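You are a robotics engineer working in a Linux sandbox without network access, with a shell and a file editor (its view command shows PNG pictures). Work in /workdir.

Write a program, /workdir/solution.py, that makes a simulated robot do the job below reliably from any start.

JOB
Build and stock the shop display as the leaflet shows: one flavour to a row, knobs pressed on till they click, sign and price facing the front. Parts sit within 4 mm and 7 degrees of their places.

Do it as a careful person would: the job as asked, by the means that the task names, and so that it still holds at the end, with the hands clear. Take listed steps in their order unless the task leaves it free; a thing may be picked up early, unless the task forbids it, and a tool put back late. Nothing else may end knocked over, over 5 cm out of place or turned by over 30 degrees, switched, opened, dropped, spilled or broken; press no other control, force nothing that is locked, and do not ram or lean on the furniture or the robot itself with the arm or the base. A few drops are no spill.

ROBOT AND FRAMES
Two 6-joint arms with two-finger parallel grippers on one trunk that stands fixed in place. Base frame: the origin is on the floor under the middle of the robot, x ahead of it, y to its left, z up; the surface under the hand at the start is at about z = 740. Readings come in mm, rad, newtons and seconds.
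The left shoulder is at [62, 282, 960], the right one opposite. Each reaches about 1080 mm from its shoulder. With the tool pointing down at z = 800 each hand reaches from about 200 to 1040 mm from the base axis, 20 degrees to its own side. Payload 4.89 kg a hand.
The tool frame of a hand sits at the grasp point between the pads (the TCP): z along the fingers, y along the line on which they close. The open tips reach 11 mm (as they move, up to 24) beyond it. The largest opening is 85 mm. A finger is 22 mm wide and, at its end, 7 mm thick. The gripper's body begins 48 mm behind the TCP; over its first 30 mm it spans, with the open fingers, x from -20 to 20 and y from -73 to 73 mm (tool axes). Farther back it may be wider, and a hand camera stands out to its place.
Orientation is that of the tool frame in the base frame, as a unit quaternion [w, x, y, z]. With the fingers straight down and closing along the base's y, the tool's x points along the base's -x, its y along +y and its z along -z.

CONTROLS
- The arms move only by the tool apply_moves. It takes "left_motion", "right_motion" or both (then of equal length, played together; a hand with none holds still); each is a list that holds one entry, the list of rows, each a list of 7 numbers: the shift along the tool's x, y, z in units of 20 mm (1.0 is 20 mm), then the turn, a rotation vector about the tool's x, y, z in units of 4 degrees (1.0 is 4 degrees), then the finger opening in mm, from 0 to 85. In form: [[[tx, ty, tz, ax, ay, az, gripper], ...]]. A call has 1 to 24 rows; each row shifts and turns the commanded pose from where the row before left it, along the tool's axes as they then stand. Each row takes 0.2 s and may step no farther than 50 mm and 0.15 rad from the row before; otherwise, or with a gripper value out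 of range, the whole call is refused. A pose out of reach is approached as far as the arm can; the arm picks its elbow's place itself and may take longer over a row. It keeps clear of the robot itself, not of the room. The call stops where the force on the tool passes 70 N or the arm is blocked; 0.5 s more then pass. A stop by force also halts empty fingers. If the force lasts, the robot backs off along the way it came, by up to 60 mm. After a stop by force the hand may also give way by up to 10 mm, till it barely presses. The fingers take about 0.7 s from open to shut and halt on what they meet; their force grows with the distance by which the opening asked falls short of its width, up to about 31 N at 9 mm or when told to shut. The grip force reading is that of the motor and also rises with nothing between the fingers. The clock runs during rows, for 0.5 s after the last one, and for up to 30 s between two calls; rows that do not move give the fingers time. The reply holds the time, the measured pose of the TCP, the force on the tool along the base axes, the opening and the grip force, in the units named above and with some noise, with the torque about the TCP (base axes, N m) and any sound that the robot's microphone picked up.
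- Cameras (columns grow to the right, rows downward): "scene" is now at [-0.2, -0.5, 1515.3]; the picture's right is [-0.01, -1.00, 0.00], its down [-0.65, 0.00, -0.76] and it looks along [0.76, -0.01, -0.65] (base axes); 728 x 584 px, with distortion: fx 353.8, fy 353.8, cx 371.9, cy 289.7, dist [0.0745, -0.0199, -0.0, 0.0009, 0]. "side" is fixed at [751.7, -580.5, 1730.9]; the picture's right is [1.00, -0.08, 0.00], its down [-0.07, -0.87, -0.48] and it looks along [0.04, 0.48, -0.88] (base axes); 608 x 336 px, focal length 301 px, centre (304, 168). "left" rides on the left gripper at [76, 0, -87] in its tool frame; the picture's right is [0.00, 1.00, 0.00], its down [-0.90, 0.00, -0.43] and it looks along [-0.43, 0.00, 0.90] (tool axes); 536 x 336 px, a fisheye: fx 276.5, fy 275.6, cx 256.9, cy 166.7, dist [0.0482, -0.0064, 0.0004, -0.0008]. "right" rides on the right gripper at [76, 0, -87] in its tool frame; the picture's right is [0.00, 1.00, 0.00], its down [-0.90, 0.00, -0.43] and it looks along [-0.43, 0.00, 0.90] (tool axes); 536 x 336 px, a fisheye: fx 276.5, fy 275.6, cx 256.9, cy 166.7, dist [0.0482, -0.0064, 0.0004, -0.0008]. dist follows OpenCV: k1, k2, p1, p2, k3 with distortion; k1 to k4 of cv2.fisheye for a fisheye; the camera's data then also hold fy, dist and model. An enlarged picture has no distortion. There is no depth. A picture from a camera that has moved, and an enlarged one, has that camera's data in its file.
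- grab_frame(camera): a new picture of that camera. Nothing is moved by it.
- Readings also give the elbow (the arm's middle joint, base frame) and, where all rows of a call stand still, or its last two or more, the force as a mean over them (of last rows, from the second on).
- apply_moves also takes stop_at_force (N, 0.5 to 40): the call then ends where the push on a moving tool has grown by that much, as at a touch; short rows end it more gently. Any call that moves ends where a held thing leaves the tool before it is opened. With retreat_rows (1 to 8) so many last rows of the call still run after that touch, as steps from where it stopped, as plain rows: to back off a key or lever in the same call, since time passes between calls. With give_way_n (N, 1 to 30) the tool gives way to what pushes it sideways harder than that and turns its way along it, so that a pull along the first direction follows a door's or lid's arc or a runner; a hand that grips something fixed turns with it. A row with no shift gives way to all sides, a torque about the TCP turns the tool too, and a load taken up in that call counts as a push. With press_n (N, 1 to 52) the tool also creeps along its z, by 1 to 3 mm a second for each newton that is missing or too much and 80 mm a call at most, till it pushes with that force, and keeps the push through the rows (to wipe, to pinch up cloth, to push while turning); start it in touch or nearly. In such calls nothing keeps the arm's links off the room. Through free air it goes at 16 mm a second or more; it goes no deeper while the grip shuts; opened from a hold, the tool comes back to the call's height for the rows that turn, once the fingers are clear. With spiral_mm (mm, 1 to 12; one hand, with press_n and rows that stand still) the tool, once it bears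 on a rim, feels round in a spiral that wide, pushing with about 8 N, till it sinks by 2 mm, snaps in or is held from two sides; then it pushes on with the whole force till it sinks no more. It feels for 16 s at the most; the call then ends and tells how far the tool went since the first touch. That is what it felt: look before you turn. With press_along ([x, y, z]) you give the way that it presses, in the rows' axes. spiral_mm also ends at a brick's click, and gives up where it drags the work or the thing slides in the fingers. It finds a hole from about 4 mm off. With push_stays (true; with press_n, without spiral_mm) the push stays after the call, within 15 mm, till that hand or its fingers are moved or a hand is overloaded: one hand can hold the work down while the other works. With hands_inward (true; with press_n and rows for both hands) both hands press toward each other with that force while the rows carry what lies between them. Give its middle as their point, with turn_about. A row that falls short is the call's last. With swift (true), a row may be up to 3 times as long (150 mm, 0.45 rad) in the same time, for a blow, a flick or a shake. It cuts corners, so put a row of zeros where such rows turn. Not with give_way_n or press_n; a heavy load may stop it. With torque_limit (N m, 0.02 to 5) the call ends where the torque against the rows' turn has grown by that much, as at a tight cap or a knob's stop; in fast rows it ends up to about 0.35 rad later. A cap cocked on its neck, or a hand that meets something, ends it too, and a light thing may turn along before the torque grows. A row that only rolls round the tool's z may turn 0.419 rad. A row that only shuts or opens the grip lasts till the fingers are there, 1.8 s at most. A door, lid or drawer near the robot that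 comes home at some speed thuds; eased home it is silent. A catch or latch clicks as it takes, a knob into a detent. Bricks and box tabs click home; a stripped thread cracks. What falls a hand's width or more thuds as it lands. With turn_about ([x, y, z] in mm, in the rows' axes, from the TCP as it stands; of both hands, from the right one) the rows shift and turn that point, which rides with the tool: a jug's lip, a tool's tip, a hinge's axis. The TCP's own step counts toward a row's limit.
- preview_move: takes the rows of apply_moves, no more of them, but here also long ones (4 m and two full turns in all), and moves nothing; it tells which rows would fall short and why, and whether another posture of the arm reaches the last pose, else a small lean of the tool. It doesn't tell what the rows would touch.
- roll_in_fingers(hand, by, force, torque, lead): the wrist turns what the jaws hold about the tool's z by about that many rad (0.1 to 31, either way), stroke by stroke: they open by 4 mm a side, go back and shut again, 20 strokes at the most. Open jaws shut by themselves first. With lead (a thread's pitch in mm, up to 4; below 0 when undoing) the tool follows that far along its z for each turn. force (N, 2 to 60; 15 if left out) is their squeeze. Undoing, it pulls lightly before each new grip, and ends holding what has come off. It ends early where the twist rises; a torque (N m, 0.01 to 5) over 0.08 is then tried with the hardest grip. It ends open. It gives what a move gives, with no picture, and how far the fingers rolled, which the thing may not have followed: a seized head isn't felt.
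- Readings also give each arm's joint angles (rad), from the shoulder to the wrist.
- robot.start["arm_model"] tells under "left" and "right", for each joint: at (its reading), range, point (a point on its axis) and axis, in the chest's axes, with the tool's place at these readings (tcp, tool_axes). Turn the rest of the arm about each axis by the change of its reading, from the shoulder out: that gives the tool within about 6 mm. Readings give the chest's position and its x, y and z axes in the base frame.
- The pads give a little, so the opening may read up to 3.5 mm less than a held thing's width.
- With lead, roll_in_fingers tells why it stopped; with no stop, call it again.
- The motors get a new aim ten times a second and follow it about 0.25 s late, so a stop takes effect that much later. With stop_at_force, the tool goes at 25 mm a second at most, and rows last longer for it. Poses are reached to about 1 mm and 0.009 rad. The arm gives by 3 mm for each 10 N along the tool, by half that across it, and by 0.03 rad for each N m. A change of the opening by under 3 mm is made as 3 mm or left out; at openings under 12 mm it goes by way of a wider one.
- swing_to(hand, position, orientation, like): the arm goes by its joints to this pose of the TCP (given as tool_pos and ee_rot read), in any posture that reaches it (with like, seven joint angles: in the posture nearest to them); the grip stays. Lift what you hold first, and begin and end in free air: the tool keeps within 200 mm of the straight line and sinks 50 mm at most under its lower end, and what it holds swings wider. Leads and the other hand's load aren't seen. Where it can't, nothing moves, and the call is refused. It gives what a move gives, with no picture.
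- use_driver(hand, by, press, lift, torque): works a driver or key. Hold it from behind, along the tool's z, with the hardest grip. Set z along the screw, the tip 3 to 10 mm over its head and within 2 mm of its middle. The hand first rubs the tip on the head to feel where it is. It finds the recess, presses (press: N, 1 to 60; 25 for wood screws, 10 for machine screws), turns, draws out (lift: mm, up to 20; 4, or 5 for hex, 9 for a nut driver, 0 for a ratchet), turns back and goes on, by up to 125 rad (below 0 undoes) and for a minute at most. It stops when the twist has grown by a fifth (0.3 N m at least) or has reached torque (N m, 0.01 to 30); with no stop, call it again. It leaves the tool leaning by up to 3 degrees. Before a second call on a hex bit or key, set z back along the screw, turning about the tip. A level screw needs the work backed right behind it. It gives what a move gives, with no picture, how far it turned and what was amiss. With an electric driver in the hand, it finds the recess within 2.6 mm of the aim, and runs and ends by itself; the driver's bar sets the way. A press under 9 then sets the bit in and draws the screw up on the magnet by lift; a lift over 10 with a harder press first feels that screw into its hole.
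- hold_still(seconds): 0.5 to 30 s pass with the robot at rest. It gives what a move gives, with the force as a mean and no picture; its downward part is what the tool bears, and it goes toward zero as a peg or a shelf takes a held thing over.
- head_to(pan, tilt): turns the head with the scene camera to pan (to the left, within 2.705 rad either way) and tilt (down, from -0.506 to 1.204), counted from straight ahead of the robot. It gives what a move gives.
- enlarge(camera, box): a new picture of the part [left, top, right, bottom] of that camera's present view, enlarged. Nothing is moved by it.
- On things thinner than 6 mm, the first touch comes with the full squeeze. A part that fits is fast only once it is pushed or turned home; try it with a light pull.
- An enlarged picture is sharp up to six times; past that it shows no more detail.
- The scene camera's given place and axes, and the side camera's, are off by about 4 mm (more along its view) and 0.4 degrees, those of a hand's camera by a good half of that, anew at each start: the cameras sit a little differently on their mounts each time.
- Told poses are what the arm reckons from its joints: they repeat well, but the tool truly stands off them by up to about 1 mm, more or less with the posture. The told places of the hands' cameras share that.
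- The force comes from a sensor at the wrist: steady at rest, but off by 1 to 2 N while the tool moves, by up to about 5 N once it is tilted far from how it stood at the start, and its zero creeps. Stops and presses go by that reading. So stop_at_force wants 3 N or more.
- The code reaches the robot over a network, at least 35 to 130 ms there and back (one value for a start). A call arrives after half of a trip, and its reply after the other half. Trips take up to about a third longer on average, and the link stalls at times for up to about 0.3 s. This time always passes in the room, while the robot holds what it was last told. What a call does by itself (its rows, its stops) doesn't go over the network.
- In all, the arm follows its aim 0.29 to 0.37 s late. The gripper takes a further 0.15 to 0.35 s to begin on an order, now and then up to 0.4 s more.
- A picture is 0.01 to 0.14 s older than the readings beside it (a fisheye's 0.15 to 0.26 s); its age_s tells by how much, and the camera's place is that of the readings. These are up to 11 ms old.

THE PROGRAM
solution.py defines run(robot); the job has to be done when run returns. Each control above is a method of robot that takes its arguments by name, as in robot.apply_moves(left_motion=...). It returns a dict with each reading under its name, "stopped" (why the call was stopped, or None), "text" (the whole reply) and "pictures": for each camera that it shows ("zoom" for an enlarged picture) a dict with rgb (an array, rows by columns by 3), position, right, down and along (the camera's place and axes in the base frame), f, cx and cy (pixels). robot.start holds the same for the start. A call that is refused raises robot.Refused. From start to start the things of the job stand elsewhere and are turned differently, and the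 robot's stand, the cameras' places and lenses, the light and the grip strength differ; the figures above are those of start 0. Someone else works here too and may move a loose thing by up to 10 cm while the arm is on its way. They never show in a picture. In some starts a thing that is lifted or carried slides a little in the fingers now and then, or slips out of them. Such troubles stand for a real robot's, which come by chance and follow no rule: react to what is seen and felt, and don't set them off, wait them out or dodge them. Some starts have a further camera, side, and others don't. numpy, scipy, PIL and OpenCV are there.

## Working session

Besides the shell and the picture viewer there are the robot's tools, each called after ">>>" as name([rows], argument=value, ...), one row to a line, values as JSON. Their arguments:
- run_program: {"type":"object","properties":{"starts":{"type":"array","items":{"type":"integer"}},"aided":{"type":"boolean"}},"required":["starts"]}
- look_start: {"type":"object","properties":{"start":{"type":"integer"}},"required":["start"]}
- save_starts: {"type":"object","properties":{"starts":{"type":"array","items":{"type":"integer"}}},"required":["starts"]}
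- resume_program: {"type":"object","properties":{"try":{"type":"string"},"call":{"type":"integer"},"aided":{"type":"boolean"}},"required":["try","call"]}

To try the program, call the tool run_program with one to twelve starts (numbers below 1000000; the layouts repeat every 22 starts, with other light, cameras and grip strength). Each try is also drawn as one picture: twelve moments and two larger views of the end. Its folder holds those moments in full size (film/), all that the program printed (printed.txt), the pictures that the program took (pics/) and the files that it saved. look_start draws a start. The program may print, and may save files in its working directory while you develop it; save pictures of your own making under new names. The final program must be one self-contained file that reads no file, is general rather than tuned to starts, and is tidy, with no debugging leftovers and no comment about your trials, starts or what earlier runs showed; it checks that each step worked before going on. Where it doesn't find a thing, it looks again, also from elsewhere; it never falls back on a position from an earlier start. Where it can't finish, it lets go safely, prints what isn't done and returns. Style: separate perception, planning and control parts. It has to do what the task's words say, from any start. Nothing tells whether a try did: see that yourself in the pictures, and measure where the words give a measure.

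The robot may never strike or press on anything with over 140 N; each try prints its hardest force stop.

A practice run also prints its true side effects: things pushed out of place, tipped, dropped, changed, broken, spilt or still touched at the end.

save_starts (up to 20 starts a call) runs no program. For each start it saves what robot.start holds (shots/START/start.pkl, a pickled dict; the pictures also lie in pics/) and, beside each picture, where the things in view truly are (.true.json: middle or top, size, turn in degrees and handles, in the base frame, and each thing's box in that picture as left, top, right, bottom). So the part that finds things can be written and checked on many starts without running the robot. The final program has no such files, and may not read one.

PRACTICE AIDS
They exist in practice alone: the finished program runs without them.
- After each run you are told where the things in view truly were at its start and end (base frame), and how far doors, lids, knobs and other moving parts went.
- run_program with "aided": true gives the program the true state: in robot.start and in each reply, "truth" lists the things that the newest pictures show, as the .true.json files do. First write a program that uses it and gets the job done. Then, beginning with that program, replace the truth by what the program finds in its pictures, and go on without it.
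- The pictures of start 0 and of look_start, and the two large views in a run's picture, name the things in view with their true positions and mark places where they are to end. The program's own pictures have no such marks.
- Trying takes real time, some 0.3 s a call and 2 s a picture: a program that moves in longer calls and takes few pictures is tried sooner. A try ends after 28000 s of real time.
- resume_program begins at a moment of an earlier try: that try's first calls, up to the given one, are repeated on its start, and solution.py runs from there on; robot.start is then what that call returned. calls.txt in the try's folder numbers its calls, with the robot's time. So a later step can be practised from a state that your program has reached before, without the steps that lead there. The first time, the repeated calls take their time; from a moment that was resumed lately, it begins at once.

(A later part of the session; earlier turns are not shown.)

>>> run_program(starts=[332,333,336,339,341,343,346,348], aided=false)

```text
start 332: the program ran to its end; ended at 1595 s after 780 calls; force stops 0; side effects: none; picture: runs/043_start332/film.png
truly, at the start (base frame, mm): display base middle [840.0, -150.0, 756.0], turned -90.0 degrees; short post middle [832.0, -339.0, 764.0], turned -147.0 degrees; short post middle [1085.0, -369.0, 764.0], turned -118.0 degrees; display shelf middle [679.0, -480.0, 746.0], turned -91.0 degrees; tall post middle [882.0, -396.0, 781.0], turned -79.0 degrees; tall post middle [600.0, -411.0, 781.0], turned 80.0 degrees; display shelf middle [817.0, -586.0, 746.0], turned -113.0 degrees; header sign middle [950.0, -461.0, 797.0], turned -84.0 degrees; price block middle [678.0, -134.0, 756.0],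 turned -85.0 degrees; spiral cracker tub middle [933.0, 58.0, 766.0], turned -47.0 degrees; spiral cracker tub middle [940.0, 150.0, 766.0], turned -56.0 degrees; spiral cracker tub middle [668.0, -34.0, 766.0], turned 158.0 degrees; macaroni tub middle [794.0, 239.0, 766.0], turned 89.0 degrees; macaroni tub middle [701.0, 357.0, 766.0], turned 77.0 degrees; macaroni tub middle [901.0, 284.0, 766.0], turned 45.0 degrees; cheese stick tub middle [672.0, 78.0, 766.0], turned 164.0 degrees
truly, at the end (base frame, mm): display base middle [729.0, -137.0, 756.0], turned -90.0 degrees; short post middle [745.0, -20.0, 784.0], turned -105.0 degrees; short post middle [744.0, -256.0, 784.0], turned -48.0 degrees; display shelf middle [744.0, -138.0, 792.0], turned 90.0 degrees; tall post middle [811.0, -20.0, 801.0], turned -114.0 degrees; tall post middle [810.0, -256.0, 801.0], turned 90.0 degrees; display shelf middle [811.0, -139.0, 826.0], turned -90.0 degrees; header sign middle [811.0, -138.0, 889.0], turned -90.0 degrees; price block middle [633.0, -137.0, 768.0], turned -90.0 degrees; spiral cracker tub middle [677.0, -137.0, 778.0], turned -67.0 degrees; spiral cracker tub middle [678.0, -69.0, 778.0], turned -15.0 degrees; spiral cracker tub middle [678.0, -205.0, 778.0], turned 144.0 degrees; macaroni tub middle [743.0, -205.0, 816.0], turned 69.0 degrees; macaroni tub middle [745.0, -69.0, 816.0], turned 95.0 degrees; macaroni tub middle [743.0, -139.0, 816.0], turned 74.0 degrees; cheese stick tub middle [811.0, -139.0, 850.0], turned -176.0 degrees
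The display is built and stocked.

start 333: the program ran to its end; ended at 2270 s after 1078 calls; force stops 0; side effects: none; picture: runs/043_start333/film.png
truly, at the start (base frame, mm): display base middle [865.0, -125.0, 756.0], turned 1.0 degrees; short post middle [913.0, -344.0, 764.0], turned -27.0 degrees; short post middle [815.0, -667.0, 764.0], turned -49.0 degrees; display shelf middle [670.0, -530.0, 746.0], turned -97.0 degrees; tall post middle [852.0, -392.0, 781.0], turned 100.0 degrees; tall post middle [914.0, -535.0, 781.0], turned 58.0 degrees; display shelf middle [775.0, -455.0, 746.0], turned -91.0 degrees; header sign middle [985.0, -492.0, 797.0], turned -95.0 degrees; price block middle [663.0, -81.0, 756.0], turned -160.0 degrees; spiral cracker tub middle [735.0, 155.0, 766.0], turned 15.0 degrees; spiral cracker tub middle [920.0, 171.0, 766.0], turned -92.0 degrees; spiral cracker tub middle [746.0, 266.0, 766.0], turned 102.0 degrees; macaroni tub middle [975.0, 353.0, 766.0], turned -16.0 degrees; macaroni tub middle [1020.0, 230.0, 766.0], turned 24.0 degrees; macaroni tub middle [755.0, 52.0, 766.0], turned -39.0 degrees; cheese stick tub middle [930.0, 59.0, 766.0], turned -59.0 degrees
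truly, at the end (base frame, mm): display base middle [748.0, -122.0, 756.0], turned -81.0 degrees; short post middle [744.0, -3.0, 784.0], turned -14.0 degrees; short post middle [783.0, -236.0, 784.0], turned -26.0 degrees; display shelf middle [763.0, -120.0, 792.0], turned 100.0 degrees; tall post middle [809.0, 7.0, 801.0], turned 129.0 degrees; tall post middle [848.0, -225.0, 801.0], turned 67.0 degrees; display shelf middle [829.0, -109.0, 826.0], turned -80.0 degrees; header sign middle [829.0, -108.0, 889.0], turned -81.0 degrees; price block middle [653.0, -138.0, 768.0], turned -80.0 degrees; spiral cracker tub middle [709.0, -198.0, 778.0], turned -6.0 degrees; spiral cracker tub middle [698.0, -130.0, 778.0], turned -102.0 degrees; spiral cracker tub middle [687.0, -64.0, 778.0], turned 82.0 degrees; macaroni tub middle [751.0, -53.0, 816.0], turned -44.0 degrees; macaroni tub middle [762.0, -119.0, 816.0], turned 3.0 degrees; macaroni tub middle [773.0, -186.0, 816.0], turned -70.0 degrees; cheese stick tub middle [840.0, -175.0, 850.0], turned -89.0 degrees
The display is built and stocked.

start 336: the program ran to its end; ended at 1875 s after 849 calls; force stops 0; side effects: show macaroni2 on the floor; picture: runs/043_start336/film.png
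truly, at the start (base frame, mm): display base middle [870.0, -9.0, 756.0], turned -85.0 degrees; short post middle [1075.0, -279.0, 764.0], turned 17.0 degrees; short post middle [669.0, -270.0, 764.0], turned 137.0 degrees; display shelf middle [731.0, -327.0, 746.0], turned -90.0 degrees; tall post middle [930.0, -471.0, 781.0], turned -114.0 degrees; tall post middle [961.0, -327.0, 781.0], turned 178.0 degrees; display shelf middle [847.0, -313.0, 746.0], turned -95.0 degrees; header sign middle [1006.0, -356.0, 797.0], turned -89.0 degrees; price block middle [689.0, 135.0, 756.0], turned 72.0 degrees; spiral cracker tub middle [808.0, 206.0, 766.0], turned -164.0 degrees; spiral cracker tub middle [714.0, 440.0, 766.0], turned -55.0 degrees; spiral cracker tub middle [1066.0, 352.0, 766.0], turned 81.0 degrees; macaroni tub middle [966.0, 362.0, 766.0], turned -30.0 degrees; macaroni tub middle [869.0, 406.0, 766.0], turned 57.0 degrees; macaroni tub middle [719.0, 269.0, 766.0], turned 129.0 degrees; cheese stick tub middle [929.0, 229.0, 766.0], turned 170.0 degrees
truly, at the end (base frame, mm): display base middle [779.0, -22.0, 756.0], turned -88.0 degrees; short post middle [798.0, -140.0, 784.0], turned 19.0 degrees; short post middle [791.0, 96.0, 784.0], turned 172.0 degrees; display shelf middle [861.0, -20.0, 826.0], turned 92.0 degrees; tall post middle [864.0, -138.0, 801.0], turned -94.0 degrees; tall post middle [857.0, 99.0, 801.0], turned -150.0 degrees; display shelf middle [794.0, -23.0, 792.0], turned -88.0 degrees; header sign middle [847.0, -561.0, 797.0], turned 2.0 degrees; price block middle [791.0, 433.0, 756.0], turned 96.0 degrees; spiral cracker tub middle [808.0, 206.0, 766.0], turned -164.0 degrees; spiral cracker tub middle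 [714.0, 440.0, 766.0], turned -55.0 degrees; spiral cracker tub middle [1066.0, 352.0, 766.0], turned 81.0 degrees; macaroni tub middle [797.0, -91.0, 816.0], turned -34.0 degrees; macaroni tub middle [794.0, -22.0, 816.0], turned 19.0 degrees; macaroni tub middle [148.0, 970.0, 25.0], turned -165.0 degrees; cheese stick tub middle [863.0, -88.0, 850.0], turned -106.0 degrees
Not done: left red tub not in its place, right brown tub not in its place, middle brown tub not in its place, left brown tub not in its place, price block not in its place, header sign not in its place (last trouble: no red tub is to be found)

start 339: the program ran to its end; ended at 1335 s after 665 calls; force stops 0; side effects: none; picture: runs/043_start339/film.png
truly, at the start (base frame, mm): display base middle [846.0, -97.0, 756.0], turned -86.0 degrees; short post middle [1000.0, -545.0, 764.0], turned -119.0 degrees; short post middle [858.0, -378.0, 764.0], turned 107.0 degrees; display shelf middle [672.0, -454.0, 746.0], turned -81.0 degrees; tall post middle [1043.0, -416.0, 781.0], turned -128.0 degrees; tall post middle [853.0, -298.0, 781.0], turned -77.0 degrees; display shelf middle [773.0, -416.0, 746.0], turned -93.0 degrees; header sign middle [929.0, -449.0, 797.0], turned -92.0 degrees; price block middle [663.0, -90.0, 756.0], turned -14.0 degrees; spiral cracker tub middle [1005.0, 164.0, 766.0], turned -178.0 degrees; spiral cracker tub middle [885.0, 208.0, 766.0], turned -139.0 degrees; spiral cracker tub middle [807.0, 121.0, 766.0], turned 20.0 degrees; macaroni tub middle [664.0, 378.0, 766.0], turned 100.0 degrees; macaroni tub middle [681.0, 198.0, 766.0], turned -79.0 degrees; macaroni tub middle [623.0, 102.0, 766.0], turned -113.0 degrees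; cheese stick tub middle [797.0, 274.0, 766.0], turned 130.0 degrees
truly, at the end (base frame, mm): display base middle [758.0, -86.0, 756.0], turned -86.0 degrees; short post middle [780.0, -203.0, 784.0], turned -95.0 degrees; short post middle [766.0, 33.0, 784.0], turned 141.0 degrees; display shelf middle [839.0, -81.0, 826.0], turned 94.0 degrees; tall post middle [846.0, -199.0, 801.0], turned -24.0 degrees; tall post middle [831.0, 37.0, 801.0], turned -52.0 degrees; display shelf middle [773.0, -85.0, 792.0], turned 94.0 degrees; header sign middle [838.0, -81.0, 889.0], turned -87.0 degrees; price block middle [661.0, -92.0, 768.0], turned -86.0 degrees; spiral cracker tub middle [702.0, -21.0, 778.0], turned 165.0 degrees; spiral cracker tub middle [706.0, -90.0, 778.0], turned -96.0 degrees; spiral cracker tub middle [710.0, -157.0, 778.0], turned 42.0 degrees; macaroni tub middle [768.0, -17.0, 816.0], turned 64.0 degrees; macaroni tub middle [774.0, -86.0, 816.0], turned -69.0 degrees; macaroni tub middle [777.0, -154.0, 816.0], turned -109.0 degrees; cheese stick tub middle [839.0, -80.0, 850.0], turned 74.0 degrees
The display is built and stocked.

start 341: the program ran to its end; ended at 1767 s after 868 calls; force stops 0; side effects: none; picture: runs/043_start341/film.png
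truly, at the start (base frame, mm): display base middle [879.0, -45.0, 756.0], turned -88.0 degrees; short post middle [884.0, -257.0, 764.0], turned 164.0 degrees; short post middle [836.0, -269.0, 764.0], turned -101.0 degrees; display shelf middle [666.0, -459.0, 746.0], turned -94.0 degrees; tall post middle [889.0, -394.0, 781.0], turned -74.0 degrees; tall post middle [862.0, -339.0, 781.0], turned -64.0 degrees; display shelf middle [770.0, -374.0, 746.0], turned -91.0 degrees; header sign middle [970.0, -333.0, 797.0], turned -101.0 degrees; price block middle [694.0, 36.0, 756.0], turned -31.0 degrees; spiral cracker tub middle [879.0, 470.0, 766.0], turned -65.0 degrees; spiral cracker tub middle [645.0, 434.0, 766.0], turned -9.0 degrees; spiral cracker tub middle [981.0, 206.0, 766.0], turned 90.0 degrees; macaroni tub middle [910.0, 143.0, 766.0], turned 89.0 degrees; macaroni tub middle [848.0, 241.0, 766.0], turned 71.0 degrees; macaroni tub middle [752.0, 427.0, 766.0], turned -23.0 degrees; cheese stick tub middle [1020.0, 332.0, 766.0], turned 141.0 degrees
truly, at the end (base frame, mm): display base middle [740.0, -32.0, 756.0], turned -89.0 degrees; short post middle [758.0, -149.0, 784.0], turned 175.0 degrees; short post middle [752.0, 87.0, 784.0], turned -68.0 degrees; display shelf middle [821.0, -31.0, 826.0], turned 92.0 degrees; tall post middle [823.0, -148.0, 801.0], turned -53.0 degrees; tall post middle [817.0, 88.0, 801.0], turned -45.0 degrees; display shelf middle [755.0, -32.0, 792.0], turned 92.0 degrees; header sign middle [820.0, -30.0, 889.0], turned -89.0 degrees; price block middle [643.0, -33.0, 768.0], turned -88.0 degrees; spiral cracker tub middle [687.0, 34.0, 778.0], turned -115.0 degrees; spiral cracker tub middle [689.0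, -34.0, 778.0], turned -95.0 degrees; spiral cracker tub middle [689.0, -101.0, 778.0], turned 91.0 degrees; macaroni tub middle [756.0, -99.0, 816.0], turned 91.0 degrees; macaroni tub middle [755.0, -32.0, 816.0], turned 23.0 degrees; macaroni tub middle [753.0, 36.0, 816.0], turned -61.0 degrees; cheese stick tub middle [818.0, 39.0, 850.0], turned 83.0 degrees
The display is built and stocked.

start 343: the program ran to its end; ended at 1594 s after 763 calls; force stops 0; side effects: none; picture: runs/043_start343/film.png
truly, at the start (base frame, mm): display base middle [838.0, -14.0, 756.0], turned -92.0 degrees; short post middle [865.0, -218.0, 764.0], turned 170.0 degrees; short post middle [851.0, -521.0, 764.0], turned 160.0 degrees; display shelf middle [693.0, -310.0, 746.0], turned -89.0 degrees; tall post middle [998.0, -90.0, 781.0], turned 9.0 degrees; tall post middle [1042.0, -305.0, 781.0], turned 145.0 degrees; display shelf middle [776.0, -333.0, 746.0], turned -90.0 degrees; header sign middle [932.0, -303.0, 797.0], turned -93.0 degrees; price block middle [771.0, 212.0, 756.0], turned 166.0 degrees; spiral cracker tub middle [871.0, 309.0, 766.0], turned -130.0 degrees; spiral cracker tub middle [722.0, 324.0, 766.0], turned 133.0 degrees; spiral cracker tub middle [970.0, 188.0, 766.0], turned -27.0 degrees; macaroni tub middle [958.0, 349.0, 766.0], turned -84.0 degrees; macaroni tub middle [702.0, 503.0, 766.0], turned -89.0 degrees; macaroni tub middle [732.0, 408.0, 766.0], turned 92.0 degrees; cheese stick tub middle [791.0, 477.0, 766.0], turned 91.0 degrees
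truly, at the end (base frame, mm): display base middle [739.0, -14.0, 756.0], turned -92.0 degrees; short post middle [759.0, 104.0, 784.0], turned -165.0 degrees; short post middle [750.0, -132.0, 784.0], turned -173.0 degrees; display shelf middle [755.0, -14.0, 792.0], turned 88.0 degrees; tall post middle [825.0, 101.0, 801.0], turned 16.0 degrees; tall post middle [815.0, -135.0, 801.0], turned -119.0 degrees; display shelf middle [821.0, -18.0, 826.0], turned 88.0 degrees; header sign middle [821.0, -17.0, 889.0], turned -92.0 degrees; price block middle [642.0, -10.0, 768.0], turned -92.0 degrees; spiral cracker tub middle [691.0, 56.0, 778.0], turned -163.0 degrees; spiral cracker tub middle [688.0, -13.0, 778.0], turned 160.0 degrees; spiral cracker tub middle [684.0, -80.0, 778.0], turned -29.0 degrees; macaroni tub middle [755.0, -14.0, 816.0], turned -155.0 degrees; macaroni tub middle [758.0, 54.0, 816.0], turned -139.0 degrees; macaroni tub middle [753.0, -82.0, 816.0], turned 73.0 degrees; cheese stick tub middle [824.0, 50.0, 850.0], turned 29.0 degrees
The display is built and stocked.

start 346: the program ran to its end; ended at 2232 s after 1093 calls; force stops 0; side effects: none; picture: runs/043_start346/film.png
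truly, at the start (base frame, mm): display base middle [861.0, -41.0, 756.0], turned -91.0 degrees; short post middle [709.0, -154.0, 764.0], turned 163.0 degrees; short post middle [1054.0, -282.0, 764.0], turned 50.0 degrees; display shelf middle [683.0, -343.0, 746.0], turned -91.0 degrees; tall post middle [886.0, -390.0, 781.0], turned -47.0 degrees; tall post middle [879.0, -462.0, 781.0], turned 106.0 degrees; display shelf middle [789.0, -397.0, 746.0], turned -101.0 degrees; header sign middle [954.0, -331.0, 797.0], turned -99.0 degrees; price block middle [627.0, 58.0, 756.0], turned -113.0 degrees; spiral cracker tub middle [808.0, 266.0, 766.0], turned -16.0 degrees; spiral cracker tub middle [1039.0, 376.0, 766.0], turned 164.0 degrees; spiral cracker tub middle [954.0, 240.0, 766.0], turned 35.0 degrees; macaroni tub middle [906.0, 365.0, 766.0], turned 112.0 degrees; macaroni tub middle [718.0, 257.0, 766.0], turned -83.0 degrees; macaroni tub middle [730.0, 151.0, 766.0], turned 64.0 degrees; cheese stick tub middle [830.0, 152.0, 766.0], turned 48.0 degrees
truly, at the end (base frame, mm): display base middle [772.0, -57.0, 756.0], turned -91.0 degrees; short post middle [789.0, 61.0, 784.0], turned 178.0 degrees; short post middle [786.0, -175.0, 784.0], turned 52.0 degrees; display shelf middle [787.0, -58.0, 792.0], turned 89.0 degrees; tall post middle [855.0, 60.0, 801.0], turned -18.0 degrees; tall post middle [852.0, -176.0, 801.0], turned 125.0 degrees; display shelf middle [854.0, -58.0, 826.0], turned -91.0 degrees; header sign middle [854.0, -59.0, 889.0], turned -91.0 degrees; price block middle [675.0, -56.0, 768.0], turned -91.0 degrees; spiral cracker tub middle [720.0, -124.0, 778.0], turned -23.0 degrees; spiral cracker tub middle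 [721.0, 12.0, 778.0], turned 133.0 degrees; spiral cracker tub middle [720.0, -57.0, 778.0], turned 75.0 degrees; macaroni tub middle [788.0, 11.0, 816.0], turned 60.0 degrees; macaroni tub middle [787.0, -57.0, 816.0], turned -123.0 degrees; macaroni tub middle [786.0, -126.0, 816.0], turned -66.0 degrees; cheese stick tub middle [852.0, -126.0, 850.0], turned 7.0 degrees
The display is built and stocked.

start 348: the program ran to its end; ended at 1553 s after 808 calls; force stops 0; side effects: none; picture: runs/043_start348/film.png
truly, at the start (base frame, mm): display base middle [870.0, -118.0, 756.0], turned -90.0 degrees; short post middle [1006.0, -389.0, 764.0], turned 140.0 degrees; short post middle [887.0, -414.0, 764.0], turned -29.0 degrees; display shelf middle [667.0, -448.0, 746.0], turned -83.0 degrees; tall post middle [720.0, -187.0, 781.0], turned -15.0 degrees; tall post middle [854.0, -297.0, 781.0], turned 1.0 degrees; display shelf middle [761.0, -450.0, 746.0], turned -89.0 degrees; header sign middle [950.0, -405.0, 797.0], turned -90.0 degrees; price block middle [756.0, 80.0, 756.0], turned -23.0 degrees; spiral cracker tub middle [1035.0, 193.0, 766.0], turned -178.0 degrees; spiral cracker tub middle [698.0, 390.0, 766.0], turned 16.0 degrees; spiral cracker tub middle [703.0, 188.0, 766.0], turned 168.0 degrees; macaroni tub middle [912.0, 356.0, 766.0], turned 45.0 degrees; macaroni tub middle [839.0, 192.0, 766.0], turned -25.0 degrees; macaroni tub middle [781.0, 278.0, 766.0], turned 13.0 degrees; cheese stick tub middle [948.0, 82.0, 766.0], turned -98.0 degrees
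truly, at the end (base frame, mm): display base middle [742.0, -103.0, 756.0], turned -90.0 degrees; short post middle [757.0, -221.0, 784.0], turned 164.0 degrees; short post middle [757.0, 16.0, 784.0], turned -39.0 degrees; display shelf middle [824.0, -103.0, 826.0], turned 90.0 degrees; tall post middle [823.0, 15.0, 801.0], turned 15.0 degrees; tall post middle [822.0, -221.0, 801.0], turned 150.0 degrees; display shelf middle [756.0, -102.0, 792.0], turned 90.0 degrees; header sign middle [823.0, -102.0, 889.0], turned -90.0 degrees; price block middle [644.0, -102.0, 768.0], turned -90.0 degrees; spiral cracker tub middle [690.0, -102.0, 778.0], turned 162.0 degrees; spiral cracker tub middle [690.0, -35.0, 778.0], turned 37.0 degrees; spiral cracker tub middle [691.0, -171.0, 778.0], turned 169.0 degrees; macaroni tub middle [756.0, -34.0, 816.0], turned 5.0 degrees; macaroni tub middle [756.0, -170.0, 816.0], turned -34.0 degrees; macaroni tub middle [757.0, -102.0, 816.0], turned 43.0 degrees; cheese stick tub middle [823.0, -171.0, 850.0], turned 138.0 degrees
The display is built and stocked.
```

```bash
cd /workdir && cp final_v2.py solution.py && for s in 332 333 336 339 341 343 346 348; do echo "== $s $(grep -c INJECTED runs/043_start$s/log.txt) drops; other troubles:"; grep -E "TROUBLE|CRASH" runs/043_start$s/log.txt | grep -v slipped | cut -d' ' -f3- | sort | uniq -c | cut -c1-130; done; grep -E "TROUBLE|INJECTED|identified|plan|REPLY" runs/043_start336/log.txt | tail -22 | cut -c1-170
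```

```text
== 332 7 drops; other troubles:
== 333 8 drops; other troubles:
      1 the right knob doesn't go in 
      1 the shelf is not where it was 
== 336 4 drops; other troubles:
      3 no red tub is to be found 
== 339 4 drops; other troubles:
== 341 9 drops; other troubles:
== 343 6 drops; other troubles:
== 346 9 drops; other troubles:
      1 the fingers missed the knob 
== 348 6 drops; other troubles:
1230 TROUBLE the red tub slipped in the fingers 
1254 identified None [795.9 -89.4 815.8]
1295 identified None [1145.0 -131.6 754.0]
1366 identified None [1170.8 -116.5 754.0]
1413 identified None [1081.7 -114.1 786.0]
1425 identified None [1239.5 266.0 754.0]
1434 identified red tub up 1.00 [963.3 355.9 766.0]
1434 plan right red tub True red tub left 1.64 [-8.1 0.1 8.0]
1472 plan middle red tub True red tub left 2.19 [-28.1 -0.0 -0.1]
1508 TROUBLE no red tub is to be found 
1530 identified None [792.1 46.6 816.0]
1561 identified None [1143.9 -131.8 754.0]
1632 identified None [1170.9 -116.8 754.0]
1679 identified None [1080.8 -115.5 786.0]
1691 identified None [1241.2 265.9 754.0]
1691 TROUBLE no red tub is to be found 
1709 identified None [792.1 46.6 816.0]
1740 identified None [1142.3 -132.7 754.0]
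1811 identified None [1170.3 -118.3 754.0]
1858 identified None [1080.6 -116.1 782.0]
1870 identified None [1241.5 266.2 754.0]
1870 TROUBLE no red tub is to be found 
```

```bash
cd /workdir
md5sum solution.py final_v2.py && grep -cE "note\(|snapshot|trace\(|open\(|Faulty|truth" solution.py
```

```text
c09f3c8404b27ef460bac11095784ce8  solution.py
c09f3c8404b27ef460bac11095784ce8  final_v2.py
0
```

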